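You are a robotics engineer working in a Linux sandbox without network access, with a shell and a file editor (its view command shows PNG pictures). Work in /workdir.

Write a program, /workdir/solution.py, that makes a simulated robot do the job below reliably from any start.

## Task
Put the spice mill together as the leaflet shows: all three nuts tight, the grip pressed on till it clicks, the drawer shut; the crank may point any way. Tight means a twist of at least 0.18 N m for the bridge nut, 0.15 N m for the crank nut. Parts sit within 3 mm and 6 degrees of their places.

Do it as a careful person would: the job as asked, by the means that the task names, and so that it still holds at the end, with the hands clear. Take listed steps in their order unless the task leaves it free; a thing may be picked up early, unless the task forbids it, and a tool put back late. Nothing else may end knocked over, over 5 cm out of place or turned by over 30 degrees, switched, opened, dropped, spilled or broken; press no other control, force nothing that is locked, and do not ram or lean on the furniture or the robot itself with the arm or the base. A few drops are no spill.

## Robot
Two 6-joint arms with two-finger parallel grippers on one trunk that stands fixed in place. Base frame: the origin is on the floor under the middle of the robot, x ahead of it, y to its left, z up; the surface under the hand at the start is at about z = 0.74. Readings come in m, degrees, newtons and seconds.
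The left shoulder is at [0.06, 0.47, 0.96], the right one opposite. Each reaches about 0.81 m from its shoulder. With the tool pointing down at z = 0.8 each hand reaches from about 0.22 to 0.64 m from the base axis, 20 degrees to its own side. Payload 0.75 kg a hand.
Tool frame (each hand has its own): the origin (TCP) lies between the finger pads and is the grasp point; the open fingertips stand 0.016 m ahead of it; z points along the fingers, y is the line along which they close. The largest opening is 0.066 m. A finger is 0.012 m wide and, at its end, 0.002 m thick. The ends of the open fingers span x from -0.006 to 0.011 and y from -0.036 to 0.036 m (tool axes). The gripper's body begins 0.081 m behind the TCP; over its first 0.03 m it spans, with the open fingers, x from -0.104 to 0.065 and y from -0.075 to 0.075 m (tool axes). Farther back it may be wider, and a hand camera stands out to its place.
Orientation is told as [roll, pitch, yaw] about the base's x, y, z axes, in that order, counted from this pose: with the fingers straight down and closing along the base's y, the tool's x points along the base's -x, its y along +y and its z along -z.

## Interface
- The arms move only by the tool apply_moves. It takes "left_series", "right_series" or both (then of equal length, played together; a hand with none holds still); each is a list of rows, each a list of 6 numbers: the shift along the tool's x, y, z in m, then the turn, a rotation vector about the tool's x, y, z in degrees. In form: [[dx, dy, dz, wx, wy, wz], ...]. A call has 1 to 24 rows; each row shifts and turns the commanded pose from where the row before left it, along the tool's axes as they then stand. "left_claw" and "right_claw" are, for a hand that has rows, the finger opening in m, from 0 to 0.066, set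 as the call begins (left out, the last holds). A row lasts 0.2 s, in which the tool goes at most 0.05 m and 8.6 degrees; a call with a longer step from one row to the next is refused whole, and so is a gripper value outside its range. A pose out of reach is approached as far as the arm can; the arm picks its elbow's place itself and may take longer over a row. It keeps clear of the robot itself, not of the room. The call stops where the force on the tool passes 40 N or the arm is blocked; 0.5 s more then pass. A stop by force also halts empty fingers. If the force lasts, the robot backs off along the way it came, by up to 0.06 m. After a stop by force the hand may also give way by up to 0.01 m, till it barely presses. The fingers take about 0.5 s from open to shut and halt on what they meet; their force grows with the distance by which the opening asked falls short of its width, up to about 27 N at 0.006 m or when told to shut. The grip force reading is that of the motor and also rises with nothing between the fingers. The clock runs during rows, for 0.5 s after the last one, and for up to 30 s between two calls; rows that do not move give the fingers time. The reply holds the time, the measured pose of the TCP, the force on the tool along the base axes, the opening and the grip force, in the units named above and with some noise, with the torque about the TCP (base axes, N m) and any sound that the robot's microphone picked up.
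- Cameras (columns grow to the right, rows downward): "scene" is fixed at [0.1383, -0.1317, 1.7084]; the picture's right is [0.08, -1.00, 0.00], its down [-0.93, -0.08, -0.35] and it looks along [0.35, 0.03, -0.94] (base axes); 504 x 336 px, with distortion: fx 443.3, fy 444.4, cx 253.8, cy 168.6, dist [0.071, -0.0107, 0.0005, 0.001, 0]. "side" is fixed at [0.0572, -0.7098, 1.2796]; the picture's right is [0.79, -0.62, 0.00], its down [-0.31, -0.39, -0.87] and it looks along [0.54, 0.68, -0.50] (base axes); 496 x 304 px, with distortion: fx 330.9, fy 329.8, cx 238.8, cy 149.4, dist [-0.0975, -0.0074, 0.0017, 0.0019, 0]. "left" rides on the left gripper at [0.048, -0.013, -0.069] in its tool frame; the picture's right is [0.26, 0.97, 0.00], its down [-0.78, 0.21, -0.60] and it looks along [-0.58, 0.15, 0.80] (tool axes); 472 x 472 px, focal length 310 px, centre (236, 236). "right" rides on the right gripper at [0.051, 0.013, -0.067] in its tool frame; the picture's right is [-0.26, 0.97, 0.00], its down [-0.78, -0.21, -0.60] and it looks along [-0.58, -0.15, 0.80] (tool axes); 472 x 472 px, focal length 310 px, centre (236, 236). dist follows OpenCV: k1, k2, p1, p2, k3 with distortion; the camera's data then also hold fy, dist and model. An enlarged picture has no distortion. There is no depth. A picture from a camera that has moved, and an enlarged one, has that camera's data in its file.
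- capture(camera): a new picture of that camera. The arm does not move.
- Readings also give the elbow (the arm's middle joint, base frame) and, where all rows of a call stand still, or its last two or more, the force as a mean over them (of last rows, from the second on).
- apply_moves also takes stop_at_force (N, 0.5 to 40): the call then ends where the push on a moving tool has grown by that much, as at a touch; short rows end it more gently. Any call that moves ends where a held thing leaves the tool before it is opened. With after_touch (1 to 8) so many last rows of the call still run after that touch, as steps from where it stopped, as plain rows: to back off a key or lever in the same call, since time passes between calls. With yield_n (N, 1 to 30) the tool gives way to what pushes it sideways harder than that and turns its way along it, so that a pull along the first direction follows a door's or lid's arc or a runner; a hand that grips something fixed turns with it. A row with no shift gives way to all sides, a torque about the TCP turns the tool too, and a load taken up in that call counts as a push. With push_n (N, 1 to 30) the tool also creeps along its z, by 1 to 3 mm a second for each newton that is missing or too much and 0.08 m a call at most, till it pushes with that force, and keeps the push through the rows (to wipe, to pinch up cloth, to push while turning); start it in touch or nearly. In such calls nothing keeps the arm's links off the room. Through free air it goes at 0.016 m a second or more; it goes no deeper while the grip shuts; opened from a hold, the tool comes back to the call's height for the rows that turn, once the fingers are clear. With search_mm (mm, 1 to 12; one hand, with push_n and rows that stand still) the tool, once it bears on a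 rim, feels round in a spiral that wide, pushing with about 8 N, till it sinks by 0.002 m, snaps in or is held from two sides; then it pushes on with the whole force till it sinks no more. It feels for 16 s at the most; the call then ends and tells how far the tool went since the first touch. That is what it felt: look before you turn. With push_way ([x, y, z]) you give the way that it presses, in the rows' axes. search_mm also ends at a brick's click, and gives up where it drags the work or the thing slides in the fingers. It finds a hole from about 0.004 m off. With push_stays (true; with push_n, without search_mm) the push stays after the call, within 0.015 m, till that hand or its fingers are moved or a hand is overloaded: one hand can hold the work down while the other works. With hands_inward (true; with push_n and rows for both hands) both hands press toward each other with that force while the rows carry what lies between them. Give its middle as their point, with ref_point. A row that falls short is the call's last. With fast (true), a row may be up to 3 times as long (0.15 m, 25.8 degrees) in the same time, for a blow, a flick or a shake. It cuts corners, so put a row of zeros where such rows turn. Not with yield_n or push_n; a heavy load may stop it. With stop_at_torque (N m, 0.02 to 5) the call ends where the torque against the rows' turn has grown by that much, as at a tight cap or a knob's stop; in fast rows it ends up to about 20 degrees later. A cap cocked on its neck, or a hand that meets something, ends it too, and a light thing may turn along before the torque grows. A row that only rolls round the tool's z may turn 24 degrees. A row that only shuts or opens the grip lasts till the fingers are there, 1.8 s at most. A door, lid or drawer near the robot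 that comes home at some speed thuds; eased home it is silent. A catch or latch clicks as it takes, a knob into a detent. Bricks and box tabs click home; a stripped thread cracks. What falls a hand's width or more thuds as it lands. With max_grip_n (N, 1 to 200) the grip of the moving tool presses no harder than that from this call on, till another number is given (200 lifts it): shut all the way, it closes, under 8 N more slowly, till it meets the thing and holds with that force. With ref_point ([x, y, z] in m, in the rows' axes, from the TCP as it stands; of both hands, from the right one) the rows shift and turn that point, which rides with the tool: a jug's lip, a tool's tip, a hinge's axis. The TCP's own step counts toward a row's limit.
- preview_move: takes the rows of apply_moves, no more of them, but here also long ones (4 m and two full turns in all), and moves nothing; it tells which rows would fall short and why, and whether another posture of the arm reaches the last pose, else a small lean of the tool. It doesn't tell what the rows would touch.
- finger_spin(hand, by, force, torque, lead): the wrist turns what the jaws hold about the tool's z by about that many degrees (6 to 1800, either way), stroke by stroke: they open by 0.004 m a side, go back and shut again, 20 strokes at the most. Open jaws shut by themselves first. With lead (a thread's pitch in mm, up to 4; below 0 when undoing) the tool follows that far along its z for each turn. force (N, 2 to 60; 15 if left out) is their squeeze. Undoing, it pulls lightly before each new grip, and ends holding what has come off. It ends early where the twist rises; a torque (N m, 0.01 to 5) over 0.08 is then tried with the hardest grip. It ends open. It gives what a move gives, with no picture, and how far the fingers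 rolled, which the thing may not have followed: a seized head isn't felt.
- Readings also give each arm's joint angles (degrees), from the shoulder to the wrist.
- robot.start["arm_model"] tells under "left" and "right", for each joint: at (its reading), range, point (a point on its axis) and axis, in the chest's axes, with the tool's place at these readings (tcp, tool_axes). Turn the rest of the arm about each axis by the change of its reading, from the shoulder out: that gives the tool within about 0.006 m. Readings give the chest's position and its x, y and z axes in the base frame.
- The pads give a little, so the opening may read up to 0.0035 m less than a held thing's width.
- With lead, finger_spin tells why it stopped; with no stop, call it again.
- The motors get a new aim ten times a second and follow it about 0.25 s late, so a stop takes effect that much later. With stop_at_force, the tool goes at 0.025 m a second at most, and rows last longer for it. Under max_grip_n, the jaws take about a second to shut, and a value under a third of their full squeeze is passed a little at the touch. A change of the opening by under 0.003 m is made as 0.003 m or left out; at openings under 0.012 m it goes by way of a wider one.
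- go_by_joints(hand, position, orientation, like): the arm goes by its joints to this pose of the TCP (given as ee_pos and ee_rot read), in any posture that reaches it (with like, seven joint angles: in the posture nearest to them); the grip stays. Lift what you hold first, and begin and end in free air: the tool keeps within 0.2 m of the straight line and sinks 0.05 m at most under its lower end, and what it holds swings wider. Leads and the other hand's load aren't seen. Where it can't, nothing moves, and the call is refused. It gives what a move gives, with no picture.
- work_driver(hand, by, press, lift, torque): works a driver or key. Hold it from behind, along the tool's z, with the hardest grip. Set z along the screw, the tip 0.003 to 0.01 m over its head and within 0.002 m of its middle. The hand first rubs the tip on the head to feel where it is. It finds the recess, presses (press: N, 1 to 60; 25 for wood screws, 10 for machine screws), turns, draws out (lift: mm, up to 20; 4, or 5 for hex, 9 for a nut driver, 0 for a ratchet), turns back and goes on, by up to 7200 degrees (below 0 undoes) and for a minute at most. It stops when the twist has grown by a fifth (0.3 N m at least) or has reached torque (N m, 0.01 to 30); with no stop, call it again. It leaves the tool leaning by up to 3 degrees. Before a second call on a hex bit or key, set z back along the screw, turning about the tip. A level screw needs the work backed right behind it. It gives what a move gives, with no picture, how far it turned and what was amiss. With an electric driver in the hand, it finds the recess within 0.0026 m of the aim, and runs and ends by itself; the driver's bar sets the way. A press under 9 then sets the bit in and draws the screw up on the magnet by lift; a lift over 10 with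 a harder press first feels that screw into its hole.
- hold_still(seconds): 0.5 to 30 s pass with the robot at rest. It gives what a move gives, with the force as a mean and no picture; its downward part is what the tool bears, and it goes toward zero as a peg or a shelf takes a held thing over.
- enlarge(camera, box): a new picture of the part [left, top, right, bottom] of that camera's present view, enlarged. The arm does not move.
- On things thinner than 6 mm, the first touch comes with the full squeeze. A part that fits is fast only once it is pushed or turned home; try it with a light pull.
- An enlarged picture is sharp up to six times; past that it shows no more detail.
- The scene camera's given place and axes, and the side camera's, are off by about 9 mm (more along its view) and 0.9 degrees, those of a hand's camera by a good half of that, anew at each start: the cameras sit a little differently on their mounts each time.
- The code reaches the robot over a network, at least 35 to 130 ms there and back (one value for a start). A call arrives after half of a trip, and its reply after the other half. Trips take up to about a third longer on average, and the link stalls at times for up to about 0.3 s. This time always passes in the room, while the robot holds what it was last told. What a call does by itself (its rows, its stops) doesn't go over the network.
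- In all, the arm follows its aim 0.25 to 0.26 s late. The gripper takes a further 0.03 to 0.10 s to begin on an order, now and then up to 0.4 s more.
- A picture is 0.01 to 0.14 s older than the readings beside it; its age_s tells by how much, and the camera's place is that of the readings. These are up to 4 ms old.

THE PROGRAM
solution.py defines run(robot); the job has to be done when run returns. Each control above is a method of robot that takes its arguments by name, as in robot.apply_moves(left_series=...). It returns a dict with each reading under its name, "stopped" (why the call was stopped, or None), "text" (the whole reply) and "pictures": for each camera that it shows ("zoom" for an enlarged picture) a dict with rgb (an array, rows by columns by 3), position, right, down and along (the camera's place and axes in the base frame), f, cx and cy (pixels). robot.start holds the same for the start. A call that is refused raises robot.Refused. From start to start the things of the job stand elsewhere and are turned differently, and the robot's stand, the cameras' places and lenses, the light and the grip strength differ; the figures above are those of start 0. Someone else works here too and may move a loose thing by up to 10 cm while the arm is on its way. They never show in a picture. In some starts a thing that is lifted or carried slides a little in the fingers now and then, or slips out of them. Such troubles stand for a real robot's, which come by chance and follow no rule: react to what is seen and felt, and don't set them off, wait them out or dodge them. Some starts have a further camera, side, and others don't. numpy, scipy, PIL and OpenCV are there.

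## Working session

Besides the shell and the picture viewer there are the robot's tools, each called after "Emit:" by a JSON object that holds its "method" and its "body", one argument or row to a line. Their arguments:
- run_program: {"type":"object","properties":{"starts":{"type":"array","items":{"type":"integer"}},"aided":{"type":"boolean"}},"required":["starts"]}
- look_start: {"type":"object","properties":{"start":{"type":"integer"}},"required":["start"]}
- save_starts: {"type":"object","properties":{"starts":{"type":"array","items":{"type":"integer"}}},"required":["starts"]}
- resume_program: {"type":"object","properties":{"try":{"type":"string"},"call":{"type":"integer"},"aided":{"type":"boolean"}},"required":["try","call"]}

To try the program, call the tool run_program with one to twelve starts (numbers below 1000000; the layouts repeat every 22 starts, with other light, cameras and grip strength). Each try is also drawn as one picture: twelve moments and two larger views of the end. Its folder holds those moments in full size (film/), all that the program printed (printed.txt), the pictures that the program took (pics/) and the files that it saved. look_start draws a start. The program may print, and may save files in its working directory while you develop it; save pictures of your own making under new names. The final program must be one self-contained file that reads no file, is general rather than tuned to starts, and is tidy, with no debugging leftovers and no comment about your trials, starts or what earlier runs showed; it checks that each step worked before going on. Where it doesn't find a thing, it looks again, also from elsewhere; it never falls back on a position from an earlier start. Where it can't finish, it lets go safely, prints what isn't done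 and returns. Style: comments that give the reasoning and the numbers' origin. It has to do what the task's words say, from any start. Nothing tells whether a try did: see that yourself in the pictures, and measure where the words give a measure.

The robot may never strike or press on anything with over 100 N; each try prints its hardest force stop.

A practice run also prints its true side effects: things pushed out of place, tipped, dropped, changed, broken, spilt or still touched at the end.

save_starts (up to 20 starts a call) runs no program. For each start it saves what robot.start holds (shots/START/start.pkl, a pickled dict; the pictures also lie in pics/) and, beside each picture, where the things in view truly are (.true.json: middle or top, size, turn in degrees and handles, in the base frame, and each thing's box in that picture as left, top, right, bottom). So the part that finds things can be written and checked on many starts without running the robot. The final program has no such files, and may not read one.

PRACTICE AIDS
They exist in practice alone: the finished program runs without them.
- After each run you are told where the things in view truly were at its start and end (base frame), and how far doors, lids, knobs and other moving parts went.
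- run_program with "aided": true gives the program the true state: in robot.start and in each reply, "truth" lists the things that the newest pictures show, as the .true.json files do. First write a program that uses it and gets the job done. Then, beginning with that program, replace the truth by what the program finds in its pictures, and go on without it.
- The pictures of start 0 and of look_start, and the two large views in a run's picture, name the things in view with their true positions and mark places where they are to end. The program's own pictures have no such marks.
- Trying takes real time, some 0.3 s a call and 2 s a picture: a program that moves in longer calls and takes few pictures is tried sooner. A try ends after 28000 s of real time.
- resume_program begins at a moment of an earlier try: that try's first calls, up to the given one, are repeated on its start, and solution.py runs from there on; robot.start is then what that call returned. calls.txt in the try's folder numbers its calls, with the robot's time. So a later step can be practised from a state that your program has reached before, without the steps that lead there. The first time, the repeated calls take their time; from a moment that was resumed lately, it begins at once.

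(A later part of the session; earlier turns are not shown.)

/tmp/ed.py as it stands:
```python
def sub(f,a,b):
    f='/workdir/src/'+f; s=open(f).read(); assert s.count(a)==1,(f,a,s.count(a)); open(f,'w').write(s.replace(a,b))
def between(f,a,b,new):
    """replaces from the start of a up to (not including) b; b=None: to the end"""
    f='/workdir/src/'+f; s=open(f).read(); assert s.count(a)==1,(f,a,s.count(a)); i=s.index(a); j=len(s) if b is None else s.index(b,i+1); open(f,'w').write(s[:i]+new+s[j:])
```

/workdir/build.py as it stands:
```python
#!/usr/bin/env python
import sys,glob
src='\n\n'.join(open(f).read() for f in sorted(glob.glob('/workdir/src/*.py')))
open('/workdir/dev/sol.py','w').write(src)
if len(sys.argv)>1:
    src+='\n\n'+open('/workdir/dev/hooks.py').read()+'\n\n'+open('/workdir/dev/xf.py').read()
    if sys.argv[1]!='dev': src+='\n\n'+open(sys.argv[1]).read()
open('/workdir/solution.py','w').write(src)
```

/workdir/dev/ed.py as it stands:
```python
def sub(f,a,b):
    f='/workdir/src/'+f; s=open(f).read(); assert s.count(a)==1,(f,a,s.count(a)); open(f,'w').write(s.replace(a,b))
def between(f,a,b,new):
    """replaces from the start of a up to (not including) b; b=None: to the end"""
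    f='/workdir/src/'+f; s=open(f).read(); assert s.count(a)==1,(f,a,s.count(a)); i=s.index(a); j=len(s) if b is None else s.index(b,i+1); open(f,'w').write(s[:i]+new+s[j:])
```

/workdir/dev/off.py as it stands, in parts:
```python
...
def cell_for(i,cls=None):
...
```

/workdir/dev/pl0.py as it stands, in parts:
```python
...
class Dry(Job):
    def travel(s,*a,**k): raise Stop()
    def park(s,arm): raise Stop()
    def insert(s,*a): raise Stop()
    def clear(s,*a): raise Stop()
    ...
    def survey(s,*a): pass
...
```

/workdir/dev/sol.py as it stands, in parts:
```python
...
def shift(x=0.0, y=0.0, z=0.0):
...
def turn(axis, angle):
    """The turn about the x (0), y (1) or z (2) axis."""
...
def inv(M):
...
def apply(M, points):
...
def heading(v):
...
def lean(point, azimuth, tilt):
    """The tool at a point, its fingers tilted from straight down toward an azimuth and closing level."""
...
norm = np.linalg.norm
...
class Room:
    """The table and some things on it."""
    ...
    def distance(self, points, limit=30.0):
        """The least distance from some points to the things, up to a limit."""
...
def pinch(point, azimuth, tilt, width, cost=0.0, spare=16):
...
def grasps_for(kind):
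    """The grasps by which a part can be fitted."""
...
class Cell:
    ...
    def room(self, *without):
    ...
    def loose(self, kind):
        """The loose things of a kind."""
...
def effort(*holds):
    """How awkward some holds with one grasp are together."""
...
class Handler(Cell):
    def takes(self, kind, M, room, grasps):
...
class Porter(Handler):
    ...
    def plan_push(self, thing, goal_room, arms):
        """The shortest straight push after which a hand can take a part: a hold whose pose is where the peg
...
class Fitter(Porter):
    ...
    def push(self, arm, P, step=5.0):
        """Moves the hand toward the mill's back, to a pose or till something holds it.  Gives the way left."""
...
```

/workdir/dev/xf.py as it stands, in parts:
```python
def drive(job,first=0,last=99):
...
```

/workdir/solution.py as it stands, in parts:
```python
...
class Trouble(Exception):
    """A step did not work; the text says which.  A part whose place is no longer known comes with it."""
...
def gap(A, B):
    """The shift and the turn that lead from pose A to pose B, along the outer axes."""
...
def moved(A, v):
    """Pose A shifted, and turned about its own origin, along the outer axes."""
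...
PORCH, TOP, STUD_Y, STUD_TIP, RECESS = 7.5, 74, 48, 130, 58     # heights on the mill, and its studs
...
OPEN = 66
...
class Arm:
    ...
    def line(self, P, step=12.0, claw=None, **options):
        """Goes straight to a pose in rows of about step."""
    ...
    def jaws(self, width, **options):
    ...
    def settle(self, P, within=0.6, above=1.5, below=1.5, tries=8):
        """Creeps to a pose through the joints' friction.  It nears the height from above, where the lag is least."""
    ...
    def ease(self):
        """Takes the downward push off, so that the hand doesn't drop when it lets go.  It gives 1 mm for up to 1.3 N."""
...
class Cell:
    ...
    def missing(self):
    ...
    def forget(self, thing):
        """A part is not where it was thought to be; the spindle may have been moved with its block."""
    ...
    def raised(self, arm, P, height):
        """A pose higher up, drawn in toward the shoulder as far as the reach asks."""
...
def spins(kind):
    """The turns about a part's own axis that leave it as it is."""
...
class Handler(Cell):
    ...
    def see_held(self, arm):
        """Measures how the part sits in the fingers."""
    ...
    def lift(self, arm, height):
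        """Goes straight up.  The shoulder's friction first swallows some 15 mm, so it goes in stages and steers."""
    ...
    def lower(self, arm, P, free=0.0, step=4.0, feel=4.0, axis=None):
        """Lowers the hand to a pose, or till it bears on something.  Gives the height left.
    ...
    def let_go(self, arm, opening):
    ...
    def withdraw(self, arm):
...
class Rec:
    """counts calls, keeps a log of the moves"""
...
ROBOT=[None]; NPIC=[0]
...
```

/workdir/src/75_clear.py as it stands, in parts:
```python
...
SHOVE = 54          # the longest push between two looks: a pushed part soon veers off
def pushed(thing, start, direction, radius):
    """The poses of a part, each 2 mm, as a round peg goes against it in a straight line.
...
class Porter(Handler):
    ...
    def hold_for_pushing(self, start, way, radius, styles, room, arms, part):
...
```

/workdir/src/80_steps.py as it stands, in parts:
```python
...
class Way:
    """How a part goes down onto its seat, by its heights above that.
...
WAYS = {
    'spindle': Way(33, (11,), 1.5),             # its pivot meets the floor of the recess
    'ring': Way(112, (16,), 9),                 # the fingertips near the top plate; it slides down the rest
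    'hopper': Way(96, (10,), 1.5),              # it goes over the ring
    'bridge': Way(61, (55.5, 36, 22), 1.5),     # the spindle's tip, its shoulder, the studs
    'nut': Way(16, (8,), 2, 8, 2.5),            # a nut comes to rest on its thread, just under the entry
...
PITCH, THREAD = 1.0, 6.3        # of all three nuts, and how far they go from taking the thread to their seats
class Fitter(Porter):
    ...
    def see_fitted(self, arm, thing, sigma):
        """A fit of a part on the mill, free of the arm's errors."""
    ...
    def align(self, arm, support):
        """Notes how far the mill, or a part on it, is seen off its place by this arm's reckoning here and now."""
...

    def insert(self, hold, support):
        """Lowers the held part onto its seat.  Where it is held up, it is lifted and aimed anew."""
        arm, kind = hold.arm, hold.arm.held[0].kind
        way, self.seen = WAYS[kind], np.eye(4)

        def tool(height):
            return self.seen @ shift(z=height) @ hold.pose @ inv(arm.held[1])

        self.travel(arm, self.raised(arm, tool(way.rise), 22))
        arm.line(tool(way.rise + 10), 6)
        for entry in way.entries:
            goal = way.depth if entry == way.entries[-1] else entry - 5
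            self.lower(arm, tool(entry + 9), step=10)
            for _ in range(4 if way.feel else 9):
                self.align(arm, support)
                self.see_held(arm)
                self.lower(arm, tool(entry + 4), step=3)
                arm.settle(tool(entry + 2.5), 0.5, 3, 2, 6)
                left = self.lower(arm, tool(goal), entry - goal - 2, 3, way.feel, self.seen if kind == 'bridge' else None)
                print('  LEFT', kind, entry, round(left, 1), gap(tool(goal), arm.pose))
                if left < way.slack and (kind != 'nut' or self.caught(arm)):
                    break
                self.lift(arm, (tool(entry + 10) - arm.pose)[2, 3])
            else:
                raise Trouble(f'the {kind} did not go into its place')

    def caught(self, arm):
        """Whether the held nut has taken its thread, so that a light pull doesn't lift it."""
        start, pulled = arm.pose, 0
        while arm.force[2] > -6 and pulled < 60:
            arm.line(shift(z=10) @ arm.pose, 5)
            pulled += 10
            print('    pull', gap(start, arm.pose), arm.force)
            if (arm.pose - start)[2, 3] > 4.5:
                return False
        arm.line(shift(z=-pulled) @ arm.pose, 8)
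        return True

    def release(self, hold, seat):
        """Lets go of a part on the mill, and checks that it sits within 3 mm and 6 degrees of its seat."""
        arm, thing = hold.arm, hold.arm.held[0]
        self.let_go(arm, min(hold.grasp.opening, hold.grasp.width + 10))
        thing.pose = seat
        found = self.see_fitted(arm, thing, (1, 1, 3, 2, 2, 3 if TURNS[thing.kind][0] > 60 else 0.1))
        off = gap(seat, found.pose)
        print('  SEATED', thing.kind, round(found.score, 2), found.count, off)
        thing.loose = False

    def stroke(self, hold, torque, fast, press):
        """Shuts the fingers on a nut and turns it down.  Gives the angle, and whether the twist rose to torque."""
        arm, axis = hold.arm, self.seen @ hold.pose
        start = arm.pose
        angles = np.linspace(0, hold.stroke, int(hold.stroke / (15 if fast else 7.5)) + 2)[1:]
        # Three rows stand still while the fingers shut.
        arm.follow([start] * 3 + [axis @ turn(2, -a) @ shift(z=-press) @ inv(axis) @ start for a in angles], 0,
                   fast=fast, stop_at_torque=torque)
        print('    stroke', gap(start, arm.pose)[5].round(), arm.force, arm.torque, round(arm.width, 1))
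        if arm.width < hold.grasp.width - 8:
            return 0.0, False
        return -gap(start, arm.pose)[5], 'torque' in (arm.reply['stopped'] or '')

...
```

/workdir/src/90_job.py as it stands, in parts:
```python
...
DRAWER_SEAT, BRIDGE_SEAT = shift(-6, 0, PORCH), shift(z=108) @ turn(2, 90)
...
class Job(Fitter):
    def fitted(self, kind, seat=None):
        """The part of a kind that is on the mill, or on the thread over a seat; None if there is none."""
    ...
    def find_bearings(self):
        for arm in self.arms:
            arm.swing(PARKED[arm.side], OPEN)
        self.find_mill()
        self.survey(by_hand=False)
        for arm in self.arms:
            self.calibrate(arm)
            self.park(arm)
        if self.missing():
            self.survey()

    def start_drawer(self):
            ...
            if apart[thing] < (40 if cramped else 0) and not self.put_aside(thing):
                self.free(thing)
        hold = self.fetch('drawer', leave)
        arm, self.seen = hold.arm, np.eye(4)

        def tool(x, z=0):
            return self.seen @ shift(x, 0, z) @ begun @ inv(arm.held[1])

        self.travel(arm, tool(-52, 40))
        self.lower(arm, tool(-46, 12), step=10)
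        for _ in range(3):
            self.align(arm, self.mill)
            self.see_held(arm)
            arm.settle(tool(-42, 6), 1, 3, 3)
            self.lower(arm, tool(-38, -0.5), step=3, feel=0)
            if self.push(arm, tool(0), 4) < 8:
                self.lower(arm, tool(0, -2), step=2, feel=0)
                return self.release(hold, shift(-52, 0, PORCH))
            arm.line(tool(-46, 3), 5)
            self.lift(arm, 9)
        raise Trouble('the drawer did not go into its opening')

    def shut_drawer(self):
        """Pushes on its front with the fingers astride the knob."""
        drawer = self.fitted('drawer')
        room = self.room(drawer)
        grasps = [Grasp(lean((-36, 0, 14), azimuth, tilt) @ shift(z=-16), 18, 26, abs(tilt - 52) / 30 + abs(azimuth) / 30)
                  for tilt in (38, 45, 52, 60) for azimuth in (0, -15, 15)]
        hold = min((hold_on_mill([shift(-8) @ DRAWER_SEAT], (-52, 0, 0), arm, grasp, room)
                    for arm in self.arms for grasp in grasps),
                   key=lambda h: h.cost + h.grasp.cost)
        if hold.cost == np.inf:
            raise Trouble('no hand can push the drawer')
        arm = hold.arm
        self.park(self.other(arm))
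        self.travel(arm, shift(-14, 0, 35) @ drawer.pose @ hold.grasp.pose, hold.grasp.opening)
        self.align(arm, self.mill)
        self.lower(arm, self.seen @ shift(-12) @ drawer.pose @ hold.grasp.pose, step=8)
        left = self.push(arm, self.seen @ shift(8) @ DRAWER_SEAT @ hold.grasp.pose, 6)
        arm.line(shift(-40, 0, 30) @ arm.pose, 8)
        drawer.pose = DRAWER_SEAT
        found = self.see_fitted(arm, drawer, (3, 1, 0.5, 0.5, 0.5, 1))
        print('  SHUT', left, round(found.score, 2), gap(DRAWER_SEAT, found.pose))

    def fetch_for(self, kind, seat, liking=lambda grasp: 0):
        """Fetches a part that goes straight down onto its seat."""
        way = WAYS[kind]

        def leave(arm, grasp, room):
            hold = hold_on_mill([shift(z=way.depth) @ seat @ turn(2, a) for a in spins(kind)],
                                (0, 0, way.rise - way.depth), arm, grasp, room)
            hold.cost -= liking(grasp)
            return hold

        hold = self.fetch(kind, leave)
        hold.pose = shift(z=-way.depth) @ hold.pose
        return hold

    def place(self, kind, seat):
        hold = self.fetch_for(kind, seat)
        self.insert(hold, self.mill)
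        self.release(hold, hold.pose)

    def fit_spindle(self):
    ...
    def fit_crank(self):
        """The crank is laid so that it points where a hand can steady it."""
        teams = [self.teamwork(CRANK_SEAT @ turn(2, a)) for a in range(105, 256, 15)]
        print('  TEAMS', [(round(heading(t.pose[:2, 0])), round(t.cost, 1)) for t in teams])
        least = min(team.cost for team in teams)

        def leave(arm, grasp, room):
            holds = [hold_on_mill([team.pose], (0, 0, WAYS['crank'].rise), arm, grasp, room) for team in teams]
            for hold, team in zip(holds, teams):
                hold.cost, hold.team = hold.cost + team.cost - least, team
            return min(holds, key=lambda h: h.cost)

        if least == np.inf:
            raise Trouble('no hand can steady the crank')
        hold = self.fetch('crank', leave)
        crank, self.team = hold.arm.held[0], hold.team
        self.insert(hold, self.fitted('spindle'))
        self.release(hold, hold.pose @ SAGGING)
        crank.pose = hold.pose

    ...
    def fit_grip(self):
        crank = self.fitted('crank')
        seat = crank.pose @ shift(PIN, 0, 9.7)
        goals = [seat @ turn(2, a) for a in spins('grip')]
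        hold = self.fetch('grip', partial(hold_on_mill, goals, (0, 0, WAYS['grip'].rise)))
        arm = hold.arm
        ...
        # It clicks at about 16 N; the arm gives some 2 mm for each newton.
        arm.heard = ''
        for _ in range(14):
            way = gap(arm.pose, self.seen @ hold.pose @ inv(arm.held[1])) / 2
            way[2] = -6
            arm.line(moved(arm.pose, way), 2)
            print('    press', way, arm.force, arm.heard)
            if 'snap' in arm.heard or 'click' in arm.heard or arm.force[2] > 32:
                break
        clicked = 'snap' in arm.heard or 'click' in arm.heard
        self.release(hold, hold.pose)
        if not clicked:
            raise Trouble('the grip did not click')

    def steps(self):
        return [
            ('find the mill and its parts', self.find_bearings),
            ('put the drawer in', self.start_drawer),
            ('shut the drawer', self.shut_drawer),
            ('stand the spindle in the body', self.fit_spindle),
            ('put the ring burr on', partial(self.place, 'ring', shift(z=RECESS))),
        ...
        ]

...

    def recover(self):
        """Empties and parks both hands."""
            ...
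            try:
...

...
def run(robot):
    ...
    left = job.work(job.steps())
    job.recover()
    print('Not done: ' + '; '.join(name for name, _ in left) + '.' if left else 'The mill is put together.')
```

```bash
cd /workdir/dev; cat > pl6.py <<'E'
from pl0 import *
np.set_printoptions(precision=0)
c=cell_for(12,Dry); c.line=''; t=[t for t in c.things if t.kind=='grip'][0]; arm=c.arms[0]; sp=c.loose('spindle')[0]
g=pinch((0,0,80),0,30,10); arm.held=sp,inv(g.pose); arm.width=10
f=c.hold_for_pushing
def h(start,way,*a):
    r=f(start,way,*a); print(start,way,round(r.cost,1),round(a[2].distance(np.array([start+way*k+(0,0,12) for k in (0,.5,1)])))); return r
c.hold_for_pushing=h
print(c.plan_push(t,c.room(t,sp),[arm]))
E
python pl6.py
```

```text
[53. -9.  0.] [54.  0.  0.] inf 4
[ 56. -20.   0.] [52. 14.  0.] inf 5
[ 61. -30.   0.] [47. 27.  0.] inf 6
[ 66. -40.   0.] [38. 38.  0.] inf 11
[ 75. -47.   0.] [27. 47.  0.] 2.6 19
[ 86. -50.   0.] [14. 52.  0.] inf 30
[ 97. -47.   0.] [ 0. 54.  0.] inf 30
[106. -44.   0.] [-14.  52.   0.] inf 30
[115. -40.   0.] [-27.  47.   0.] inf 30
[124. -36.   0.] [-38.  38.   0.] inf 30
[132. -29.   0.] [-47.  27.   0.] inf 29
[137. -20.   0.] [-52.  14.   0.] inf 30
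[139.  -9.   0.] [-54.   0.   0.] 1.9 28
[136.   1.   0.] [-52. -14.   0.] 1.3 28
[132.  11.   0.] [-47. -27.   0.] 1.1 29
[127.  20.   0.] [-38. -38.   0.] 1.0 30
[118.  27.   0.] [-27. -47.   0.] 0.8 30
[107.  29.   0.] [-14. -52.   0.] 0.9 30
[97. 29.  0.] [ -0. -54.   0.] 1.1 30
[88. 25.  0.] [ 14. -52.   0.] 1.4 30
[79. 22.  0.] [ 27. -47.   0.] 1.7 23
[70. 18.  0.] [ 38. -38.   0.] inf 15
[61. 12.  0.] [ 47. -27.   0.] inf 6
[54.  2.  0.] [ 52. -14.   0.] inf 4
[106.   6.   0.] [-0. -0.  0.] 0.3 30
[101.   6.   0.] [-0. -0.  0.] 0.2 30
[110.   3.   0.] [-0. -0.  0.] 0.4 30
[111.  -1.   0.] [-0. -0.  0.] 0.5 30
[97.  5.  0.] [-0. -0.  0.] 0.2 30
[112.  -5.   0.] [-0. -0.  0.] 0.6 30
[99. -6.  0.] [-0. -0.  0.] 0.4 30
[94.  2.  0.] [ 0. -0.  0.] 0.2 30
[97. -7.  0.] [-0. -0.  0.] 0.4 30
[100.  -6.   0.] [-0. -0.  0.] 0.4 30
[99. -8.  0.] [-0. -0.  0.] 0.4 30
[91.  1.  0.] [ 0. -0.  0.] 0.5 30
[97. -9.  0.] [-0. -0.  0.] 0.5 30
[115.  -9.   0.] [-0.  0.  0.] 0.8 30
[99. -9.  0.] [-0. -0.  0.] 0.4 30
[ 97. -11.   0.] [ 0. -0.  0.] 0.6 30
[ 91. -20.   0.] [-0. -0.  0.] 0.8 30
[ 93. -23.   0.] [-0. -0.  0.] 1.1 30
[ 98. -11.   0.] [ 0. -0.  0.] 0.6 30
[ 97. -25.   0.] [-0. -0.  0.] 1.5 30
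[101.  -9.   0.] [-0.  0.  0.] 0.5 30
[ 87. -27.   0.] [0. 0. 0.] 1.0 30
[102. -27.   0.] [ 0. -0.  0.] 1.6 30
[106. -25.   0.] [ 0. -0.  0.] 1.2 30
[ 94. -15.   0.] [0. 0. 0.] 0.7 30
[ 87. -48.   0.] [-0. -0.  0.] 1.2 30
[ 97. -51.   0.] [-0. -0.  0.] inf 30
[108. -52.   0.] [ 0. -0.  0.] 1.7 30
[102.  -1.   0.] [0. 0. 0.] 0.3 30
[119. -47.   0.] [ 0. -0.  0.] inf 30
[ 97. -81.   0.] [-0. -0.  0.] 1.8 30
[115.  22.   0.] [0. 0. 0.] 0.0 30
[116. -81.   0.] [ 0. -0.  0.] inf 30
[134. -73.   0.] [ 0. -0.  0.] inf 30
[  97. -111.    0.] [-0. -0.  0.] inf 30
[ 124. -110.    0.] [ 0. -0.  0.] inf 30
[  97. -141.    0.] [-0. -0.  0.] inf 30
[ 132. -139.    0.] [ 0. -0.  0.] inf 30
[  97. -169.    0.] [-0. -0.  0.] inf 30
[ 139. -166.    0.] [ 0. -0.  0.] inf 30
None
```

```bash
cd /workdir/dev; python - <<'E'
from ed import *
between('75_clear.py',"    def plan_push(","    def hold_for_pushing",'''    def pushes(self, thing, arms):
        """The straight pushes that one of the arms can give a part: length, hold, direction, the part's poses.

        The peg is the shut fingertips, or the cone of the held spindle, which reaches behind the mill and farther out.
        """
        held = arms[0].held
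        if held:
            radius, tool = 13 if thing.middle[2] > 9 else 7, inv(held[1])
            styles = [shift(z=16) @ turn(1, -a) @ turn(2, -heading(tool[:2, 2])) @ tool for a in (0, 12, 24, 36)]
        else:
            radius, styles = 5, [lean((0, 0, 7), 0, tilt) @ shift(z=-16) for tilt in (10, 25, 40, 50, 57)]
        room, part = self.room(thing, *held[:1] if held else ()), Room([thing])
        middle = thing.middle * (1, 1, 0)
        for angle in range(0, 360, 15):
            along, across = turn(2, angle)[:3, :2].T
            half = abs((apply(thing.pose, thing.shape.points) - middle) @ across).max()
            for aside in (0, -0.75 * half, 0.75 * half) if half > 25 else (0,):
                start = middle + aside * across
                while part.distance(start[None] + (0, 0, 8)) < radius + 9:
                    start = start - 2 * along
                hold = self.hold_for_pushing(start, along * SHOVE, radius, styles, room, arms, part)
                if hold.cost < np.inf:
                    poses = list(islice(pushed(thing, start, along, radius), 100))
                    for length in (24, 38, SHOVE, 80, 110, 140, 170, 198):
                        end = self.hold_for_pushing(start + along * length, 0 * along, radius, styles, room, arms, Room([]))
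                        if end.cost == np.inf or any(room.distance(apply(M, thing.shape.points)) < 1
                                                     for M in poses[length // 2:max(length // 2 - 16, 8):-4]):
                            break
                        yield length, hold, along, poses

    def plan_push(self, thing, goal_room, arms):
        """The shortest push after which a hand can take a part, or else one that brings it nearer and into the open."""
        def remoteness(M):
            p = apply(M, thing.shape.middle)
            return min(abs(norm((p - arm.shoulder)[:2]) - 450) for arm in self.arms) - goal_room.distance(p[None], 60)

        pushes = sorted(self.pushes(thing, arms), key=lambda push: push[0] + 25 * push[1].cost)
        for length, hold, along, poses in pushes:
            if any(effort(take) < 2.5 for take in self.takes(thing.kind, poses[length // 2], goal_room, grasps_for(thing.kind))):
                break
        else:
            gains = [remoteness(thing.pose) - remoteness(poses[length // 2]) - length / 8 for length, _, _, poses in pushes]
            if max(gains, default=0) <= 0:
                return None
            length, hold, along, poses = pushes[np.argmax(gains)]
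        return hold, along * min(length, SHOVE), poses[min(length, SHOVE) // 2]

''')
E
cd ..; ./build.py dev; cd dev;  export OMP_NUM_THREADS=1 OPENBLAS_NUM_THREADS=1; timeout 570 python pl0.py 12 1 14 4 17 6| sort -n
```

```text
 1  dra:L20:0.5,0.3| PUSH bridgeR40:1.0(-251,-159)>(-246,-132) spi:L30:0.2,0.4 PUSH gripL42:0.4(76,-16)>(80,-56) PUSH gripL42:1.3(80,-56)>(78,-98) PUSH gripL42:1.5(78,-98)>(63,-118)| rin:L20:0.3,0.8| hop:L14:0.6,0.8| bri:R45:0.9,0.5| nut:L20:0.0,0.4/138| nut:R30:0.6,0.7/120| cra:R24:1.1>(-190,0) cra:R20:0.2,0.3@-150| cap:L30:0.5,0.5/132| gri:R70:1.3,0.6| 69s
 4  dra:R30:0.5,0.9| PUSH bridgeR25:0.2(53,-180)>(49,-175) spi:L45:0.5,0.4| rin:L52:0.6,1.6| hop:L40:0.9,0.6| bri:R52:2.4,2.0| nut:R20:0.0>(-265,25) nut:L45:0.6,1.4/84| nut:R30:0.5,1.4/84| cra:L38:0.6,0.3@120| cap:R45:0.6,2.7/54| gri:R50:0.4,0.2| 23s
 6  dra:L10:0.7,1.1| PUSH bridgeR25:1.0(-205,-167)>(-202,-154) spi:L20:0.0,0.0| rin:L20:0.0,0.7| hop:L14:0.6,0.7| bri:R45:1.2,1.3| nut:L20:0.3,0.4/144| nut:R20:0.3,0.4/144| cra:R20:0.6,0.3@-165| cap:R10:0.1>(-140,-50) cap:L10:0.1,0.4/144| gri:L120:1.0>(-140,-25) gri:R40:0.5,0.2| 73s
12  dra:L20:0.4>(-15,325) dra:L20:0.6,0.3| spi:L30:0.3,0.4 PUSH gripL66:2.6(97,-9)>(111,10) PUSH gripL54:1.3(111,10)>(79,35) PUSH gripL54:0.5(79,35)>(76,77) PUSH gripL30:0.2(76,77)>(84,118)| rin:L30:0.6,0.9| hop:L17:0.8,0.8| bri:L30:0.2,1.3| nut:R20:0.0>(-215,-25) nut:L20:0.0,0.9/108| nut:R38:0.6,0.9/108| cra:L20:0.6,1.3@150| cap:R45:0.8,1.6/78| gri:L45:0.0,0.4| 38s
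14  dra:L20:0.5,0.3| spi:L30:0.4,0.4 PUSH gripL42:0.3(143,-69)>(107,-92) PUSH gripL42:1.0(107,-92)>(80,-96)| rin:L20:0.0,0.8| hop:L14:0.6,0.8| bri:R45:1.1,1.3| nut:R20:0.3>(-140,-75) nut:L20:0.0,0.4/144| nut:R38:0.6,0.9/108| cra:L30:0.5,2.0@-120| cap:R20:0.5>(-165,-75) cap:L30:0.5,1.2/90| gri:R40:1.8,0.0| 38s
17  dra:L10:1.1,1.1| PUSH crankR40:0.6(-253,-137)>(-245,-125) spi:L20:0.2,0.1| rin:L20:0.0,0.8| hop:L14:0.7,0.8| bri:R45:0.6,1.3| nut:L30:0.0,0.4/144| nut:R30:0.4,1.4/84| cra:R38:0.6,0.3@-150| cap:R20:0.5>(-165,-75) cap:L20:0.0,0.4/144| gri:R40:0.4,0.1| 58s
```

```bash
cd /workdir/runs; for s in 7 5; do awk '/STEP 1/,/CHECKPOINT 1/' 036_start$s/printed.txt | grep -v "sink" | cut -c1-110 | sed -n '7,36p'; echo; done
```

```text
   see 105 drawer 0.56 n623 d [ 1.97  2.27  0.79  0.35 -0.24  0.3 ]
   see 113 mill 0.81 n325 d [ 0.9  -0.75  1.01  0.12 -0.   -0.  ]
   see 114 drawer 0.53 n623 d [-0.1   0.22 -0.1   0.21  0.27  0.07]
    push [-36.75  -0.44  -0.79  -0.11  -0.17  -0.  ] 0.0 [-2.4  2.9 -0.1]
    push [-33.94  -0.25  -0.29  -0.12  -0.17  -0.02] 1.2 [-3.2  4.   0.1]
    push [-29.92  -0.07  -0.97  -0.14  -0.08  -0.05] 1.2 [-3.7  3.4  1. ]
    push [-26.42  -0.49  -1.24   0.23   0.33   0.02] 1.7 [-2.6  4.8 -0.4]
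    push [-23.82  -0.43  -1.25   0.42   0.44   0.11] 3.1 [-5.2  4.1  0.8]
    push [-23.4   -0.59  -2.66   0.23   0.24   0.21] 6.6 [-5.3  4.   2.6]
    push [-22.68  -3.76  -2.81  -0.42  -0.01  -1.26] 9.9 [-5.5  1.5 -0.5]
    push [-22.47  -4.61  -3.19  -0.23   0.19  -1.36] 13.7 [-12.    8.2   2.3]
    push [-22.57  -6.09  -3.28   0.07   0.5   -1.48] 17.8 [-13.6  10.8   4.4]
   see 130 mill 0.65 n242 d [-0.07 -0.85  1.44  0.3  -0.16 -0.09]
   see 131 drawer 0.50 n636 d [-0.93 -0.12  0.18 -0.24 -0.62 -0.27]
    push [-37.12  -0.81  -0.45  -0.33  -0.31   0.12] 0.0 [-0.2  1.3  0.5]
    push [-36.29   1.69  -3.22   0.44   0.28  -0.02] 3.2 [-2.7  3.9  0.8]
    push [-32.23   0.5   -3.     0.12   0.18  -0.08] 3.1 [-0.3  0.6 -0.1]
    push [-27.87  -0.39  -2.6   -0.1    0.07  -0.14] 2.8 [-3.5  3.7  0.7]
    push [-23.76   0.3   -3.19  -0.11   0.07  -0.16] 2.6 [-2.9  3.6  0.4]
    push [-23.55  -1.91  -3.69   0.28   0.39   0.02] 6.4 [-7.   6.   1.4]
    push [-23.43  -2.79  -4.29   0.18   0.29  -0.09] 10.3 [-4.4  1.6  8.4]
    push [-23.21  -3.89  -3.8    0.27   0.28  -0.5 ] 14.1 [-10.9   7.8   4.8]
   see 150 mill 0.67 n240 d [-0.78 -1.24  1.72  0.48 -0.22  0.24]
   see 151 drawer 0.51 n630 d [ 0.07  0.    0.14 -0.03 -0.41  0.02]
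    push [-37.15   0.58  -0.83   0.33   0.05  -0.24] 0.0 [-2.1  2.1 -0.5]
    push [-32.27  -0.68  -1.05  -0.17  -0.35  -0.01] 0 [-1.8  2.5  0.3]
    push [-29.05  -0.39  -0.92  -0.28  -0.26  -0.04] 0.8 [-3.5  3.4  0.4]
    push [-25.12  -0.24  -0.43  -0.11   0.36   0.3 ] 0.8 [-2.8  2.9 -0.3]
    push [-23.12   0.02  -0.97  -0.03   0.14  -0.29] 2.8 [-1.2  2.5  0.5]
    push [-22.78  -2.5   -2.77   0.15   0.24  -0.71] 6.5 [-6.7  6.2  1.1]

   see 108 drawer 0.53 n479 d [-1.46  0.39  0.8   0.15  0.62 -0.08]
   see 119 mill 0.87 n279 d [ 0.66  1.17  0.6  -0.03  0.66 -0.11]
   see 120 drawer 0.46 n484 d [-0.39  0.39 -0.04  0.26  0.17  0.43]
    push [-35.36   1.93   4.52   0.73  -0.5   -0.28] 0.0 [2.4 5.2 7.8]
    push [-35.27   1.74   4.47   0.65  -0.32  -0.03] 3.9 [-0.5  1.1  7.9]
    push [-34.93   0.16   4.88  -0.54   0.61   0.66] 7.6 [-2.  -1.8  5.1]
    push [-32.49   1.28   5.03  -0.9    0.45   1.11] 9.1 [-3.7 -5.2  6.2]
    push [-27.33  -0.54   2.89  -1.24   0.78   1.14] 8.0 [-3.7 -2.8  2.8]
    push [-26.85   0.19   1.4   -1.2    1.02   0.63] 11.5 [-5.5 -5.7  4.1]
    push [-26.21   2.14   1.24  -0.74   1.21   0.1 ] 14.9 [-9.2 -8.7  5.8]
   see 136 mill 0.77 n318 d [0.56 0.84 0.58 0.06 0.7  0.01]
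   see 137 drawer 0.51 n481 d [ 1.04 -1.3   0.7  -0.49 -2.42 -2.39]
    push [-33.78   4.67   1.17   1.34  -1.08  -0.21] 0.0 [-4.1 -5.5  5.9]
    push [-33.46   5.16   0.99   0.47  -0.33   0.72] 3.7 [-2.5 -3.9  4.6]
    push [-32.39   2.01   0.78  -0.23  -0.04   0.62] 6.6 [-2.7 -4.   3.5]
    push [-31.39   2.3    0.72   0.22   0.15  -0.05] 9.6 [-1.9 -0.1  6.2]
    push [-30.08   2.2    0.44   0.23   0.15   0.05] 12.3 [-4.7 -4.2  7.4]
    push [-26.78   2.59   0.56  -0.09   0.28   0.39] 13.0 [-9.  -9.2 10.6]
    push [-26.59   3.17   0.36  -0.28   0.45   0.42] 16.8 [-11.4 -12.6  12. ]
   see 162 mill 0.84 n354 d [ 0.67  1.02  0.7  -0.01  0.29 -0.07]
   see 163 drawer 0.51 n492 d [ 1.87 -1.64  0.84 -0.05 -3.2   0.17]
    push [-35.82  -0.74   0.01  -0.28  -0.93   0.35] 0.0 [1.4 3.6 7.9]
    push [-34.87   0.09   1.2   -0.     0.31   0.29] 3.0 [-3.1 -6.1  5.2]
    push [-33.03   1.12   0.98   0.02   0.22   0.31] 5.2 [-3.1 -3.5  5.5]
    push [-30.99   1.93   0.76   0.22   0.05   0.12] 7.2 [-3.2 -4.9  4.2]
    push [-26.74   2.26   0.75   0.25  -0.05   0.15] 6.9 [-4.3 -4.6  5.1]
    push [-26.35   2.27   0.62   0.01  -0.09   0.31] 10.5 [-5.5 -4.8  4.9]
    push [-26.29   2.59   0.45  -0.37   0.25   0.47] 14.5 [-8.7 -8.1  6.7]
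Trying to put the drawer in: the drawer did not go into its opening.
   see 189 drawer 0.65 n516 d [-2.06 -0.99 -0.08 -0.5   1.32  1.95]
```

```bash
cd /workdir/dev; python - <<'E'
from ed import *
sub('80_steps.py',"""    'spindle': Way(33, (11,), 1.5),             # its pivot meets the floor of the recess""","""    'spindle': Way(33, (11,), 1.5, feel=0),     # its pivot meets the recess's floor; moved about, it would only swing""")
between('80_steps.py',"    def insert(","    def caught",'''    def insert(self, hold, support):
        """Lowers the held part onto its seat.  Where it is held up, it is lifted and aimed anew."""
        arm, thing = hold.arm, hold.arm.held[0]
        way, self.seen = WAYS[thing.kind], np.eye(4)

        def tool(height):
            return self.seen @ shift(z=height) @ hold.pose @ inv(arm.held[1])

        def pass_entry(entry, goal):
            self.lower(arm, tool(entry + 9), step=10)
            for attempt in range(4 if way.feel else 10):
                self.align(arm, support)
                self.see_held(arm)
                # The pictures' error comes back at each look, so later attempts aim a little beside.
                self.seen = shift(*apply(turn(2, 137 * attempt), (0.75 * max(attempt - 1, 0) ** 0.5, 0, 0))) @ self.seen
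                self.lower(arm, tool(entry + 4), step=3, feel=0)
                arm.settle(tool(entry + 2.5), 0.5, 3, 2, 6)
                left = self.lower(arm, tool(goal), entry - goal - 2, 3, way.feel, self.seen if thing.kind == 'bridge' else None)
                print('  LEFT', thing.kind, entry, round(left, 1), gap(tool(goal), arm.pose))
                if left < way.slack and (thing.kind != 'nut' or self.caught(arm)):
                    return True
                self.lift(arm, (tool(entry + 10) - arm.pose)[2, 3])

        self.travel(arm, self.raised(arm, tool(way.rise), 22))
        try:
            arm.line(tool(way.rise + 10), 6)
            if all(pass_entry(e, way.depth if e == way.entries[-1] else e - 5) for e in way.entries):
                return
            self.lift(arm, (tool(way.rise + 10) - arm.pose)[2, 3])
        except Trouble as trouble:
            # What slips out here may well have dropped into its place.
            arm.jaws(hold.grasp.opening)
            self.withdraw(arm)
            seat = shift(z=THREAD * (thing.kind in ('nut', 'cap'))) @ hold.pose
            raise Trouble(str(trouble), None if self.see_seated(arm, thing, seat) > 0.5 else thing) from None
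        raise Trouble(f'the {thing.kind} did not go into its place')

''')
between('80_steps.py',"    def release(","    def stroke",'''    def see_seated(self, arm, thing, seat):
        """Looks whether a part is on its seat; one that is clearly seen off it stays loose.  Gives the fit's score."""
        thing.pose = seat
        found = self.see_fitted(arm, thing, (1, 1, 3, 2, 2, {'crank': 5, 'bridge': 3, 'cap': 20}.get(thing.kind, 0.1)))
        off = gap(seat, found.pose)
        print('  SEATED', thing.kind, round(found.score, 2), found.count, off)
        thing.loose = found.score > 0.5 and (norm(off[:3]) > 3.5 or norm(off[3:5]) > 7)
        if thing.loose:
            thing.pose = found.pose
        return found.score

    def release(self, hold, seat):
        """Lets go of a part on the mill, and checks that it sits."""
        arm, thing = hold.arm, hold.arm.held[0]
        self.let_go(arm, min(hold.grasp.opening, hold.grasp.width + 10))
        self.see_seated(arm, thing, seat)
        if thing.loose:
            raise Trouble(f'the {thing.kind} sits askew')

''')
between('90_job.py',"        self.travel(arm, tool(-52, 40))","    def shut_drawer",'''        self.travel(arm, tool(-52, 40))
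        self.lower(arm, tool(-48, 12), step=10)
        # The opening is 2 mm wider than the drawer and 10 mm higher.  Later attempts aim a little beside.
        for aside, height in ((0, 1), (0, 0), (1, 1), (-1, 0), (2, 0), (-2, 1)):
            self.align(arm, self.mill)
            self.see_held(arm)
            self.seen = shift(y=aside) @ self.seen
            arm.settle(tool(-46, 7), 1, 3, 3)
            self.lower(arm, tool(-44, height), step=3, feel=0)
            if self.push(arm, tool(0, height + 0.5), 3.5) < 8:
                self.lower(arm, tool(0, -2), step=2, feel=0)
                drawer, left = arm.held[0], (tool(0) - arm.pose)[0, 3]
                self.let_go(arm, OPEN)
                drawer.pose, drawer.loose = shift(-52 - left, 0, PORCH), False
                return
            arm.line(tool(-48, 3), 5)
            self.lift(arm, 9)
        raise Trouble('the drawer did not go into its opening')

''')
between('90_job.py',"        left = self.push(arm, self.seen @ shift(8)","    def fetch_for",'''        # The fingertips wedge a little on the knob, so the hand stops some 3 mm short of where the drawer's front is.
        left = self.push(arm, self.seen @ shift(8) @ DRAWER_SEAT @ hold.grasp.pose, 6) - 11
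        arm.line(shift(-40, 0, 30) @ arm.pose, 8)
        drawer.pose = shift(-max(left, 0)) @ DRAWER_SEAT
        found = self.see_fitted(arm, drawer, (3, 1, 0.5, 0.5, 0.5, 1))
        print('  SHUT', left, round(found.score, 2), gap(DRAWER_SEAT, found.pose))
        if found.score > 0.45:
            left = (DRAWER_SEAT - found.pose)[0, 3]
        drawer.pose = shift(-max(left, 0)) @ DRAWER_SEAT
        if left > 2.5:
            raise Trouble(f'the drawer stands {left:.0f} mm open')

''')
sub('90_job.py',"""        hold = self.fetch_for(kind, seat)
        self.insert(hold, self.mill)
        self.release(hold, hold.pose)
""","""        if not self.fitted(kind):
            hold = self.fetch_for(kind, seat)
            self.insert(hold, self.mill)
            self.release(hold, hold.pose)
""")
sub('90_job.py',"""        if self.missing():
            self.survey()
        if not any(""","""        if self.fitted('spindle'):
            return
        if self.missing():
            self.survey()
        if not any(""")
sub('90_job.py',"""        teams = [self.teamwork""","""        if self.fitted('crank'):
            return
        teams = [self.teamwork""")
between('90_job.py',"        goals = [seat @ turn(2, a) for a in spins('grip')]","    def steps",'''        if self.fitted('grip'):         # it fell onto the pin, so it hasn't clicked
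            self.fitted('grip').loose = True
        hold = self.fetch_for('grip', seat)
        arm = hold.arm
        self.insert(hold, crank)
        # It clicks at about 16 N; the arm gives some 2 mm for each newton.
        arm.heard = ''
        while not arm.heard and arm.force[2] < 32 and (pressed := locals().get('pressed', 0) + 6) < 90:
            pass

''')
between('90_job.py',"        arm.heard = ''\n","    def steps",'''        arm.heard = ''
        for _ in range(14):
            way = gap(arm.pose, self.seen @ hold.pose @ inv(arm.held[1])) / 2
            way[2] = -6
            arm.line(moved(arm.pose, way), 2)
            print('    press', way, arm.force, arm.heard)
            clicked = 'snap' in arm.heard or 'click' in arm.heard
            if clicked or arm.force[2] > 32:
                break
        arm.ease()
        if not clicked and not self.caught(arm):
            self.lift(arm, 25)
            raise Trouble('the grip did not click')
        grip = arm.held[0]
        self.let_go(arm, hold.grasp.opening)
        self.see_seated(arm, grip, seat)
        grip.loose = False

''')
between('90_job.py',"    def recover(",None,'''    def attempt(self, name, action):
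        """Tells whether an action worked."""
        try:
            action()
            return True
        except (Trouble, self.robot.Refused, ArithmeticError, LookupError, ValueError) as trouble:
            print(f'Trying to {name}: {trouble}.')
            if not isinstance(trouble, Trouble): __import__('traceback').print_exc(file=__import__('sys').stdout)
            if getattr(trouble, 'lost', None):
                self.forget(trouble.lost)
            return False

    def recover(self):
        """Parks the hands that hold nothing."""
        for arm in self.arms:
            if arm.held is None:
                if arm.width < 55:
                    arm.jaws(arm.width + 10)
                self.attempt('take a hand away', partial(self.clear, arm))

    def work(self, steps):
        """Does the steps in order, each with up to eight attempts.  Gives those that are left."""
        for i, (name, step) in enumerate(steps):
            for _ in range(8):
                if self.attempt(name, step):
                    break
                self.recover()
            else:
                return steps[i:]
        return []

    def finish(self):
        """Leaves both hands empty and clear of the work."""
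        for arm in self.arms:
            if arm.held:
                self.attempt('put a part down', partial(self.put_down, arm))
        self.recover()


def run(robot):
    job = Job(robot)
    left = job.work(job.steps())
    job.finish()
    print('Not done: ' + '; '.join(name for name, _ in left) + '.' if left else 'The mill is put together.')
''')
sub('../dev/xf.py',"job.recover()","job.finish()")
E
cd ..; cat > dev/xa.py <<'E'
def run(robot):
    robot=ROBOT[0]=Rec(robot); drive(Job(robot),0,12)
E
./build.py dev/xa.py; python -m pyflakes solution.py 2>&1 | head; python -c "import ast;ast.parse(open('solution.py').read())"; sed -n '/def fit_grip/,/def steps/p' src/90_job.py; cd dev; python pl0.py 7 9
```

```text
python3.13: No module named pyflakes
    def fit_grip(self):
        crank = self.fitted('crank')
        seat = crank.pose @ shift(PIN, 0, 9.7)
        if self.fitted('grip'):         # it fell onto the pin, so it hasn't clicked
            self.fitted('grip').loose = True
        hold = self.fetch_for('grip', seat)
        arm = hold.arm
        self.insert(hold, crank)
        # It clicks at about 16 N; the arm gives some 2 mm for each newton.
        arm.heard = ''
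        for _ in range(14):
            way = gap(arm.pose, self.seen @ hold.pose @ inv(arm.held[1])) / 2
            way[2] = -6
            arm.line(moved(arm.pose, way), 2)
            print('    press', way, arm.force, arm.heard)
            clicked = 'snap' in arm.heard or 'click' in arm.heard
            if clicked or arm.force[2] > 32:
                break
        arm.ease()
        if not clicked and not self.caught(arm):
            self.lift(arm, 25)
            raise Trouble('the grip did not click')
        grip = arm.held[0]
        self.let_go(arm, hold.grasp.opening)
        self.see_seated(arm, grip, seat)
        grip.loose = False

    def steps(self):
 7  dra:L10:0.3,1.6| spi:L20:0.0,0.3| rin:L30:0.2,0.9| hop:L17:0.7,1.0| bri:L38:0.6,1.2| nut:L30:0.1,0.8/114| nut:R38:0.5,0.9/108| cra:R30:0.5,0.4@-150| cap:L30:0.5,1.4/84| gri:R40:0.4,0.0| 21s
 9  dra:L20:0.5,0.2| spi:L20:0.0,0.1| rin:L20:0.5,0.8| hop:L14:0.6,0.8| bri:R10:0.0>(-165,-100) bri:L30:0.4,1.1| nut:L20:0.4,0.6/126| nut:R45:0.6,1.4/84| cra:R45:0.6,0.4@-150| cap:R20:0.1>(-165,-75) cap:L30:0.4,0.7/120| gri:L80:0.2,0.7| 22s
```

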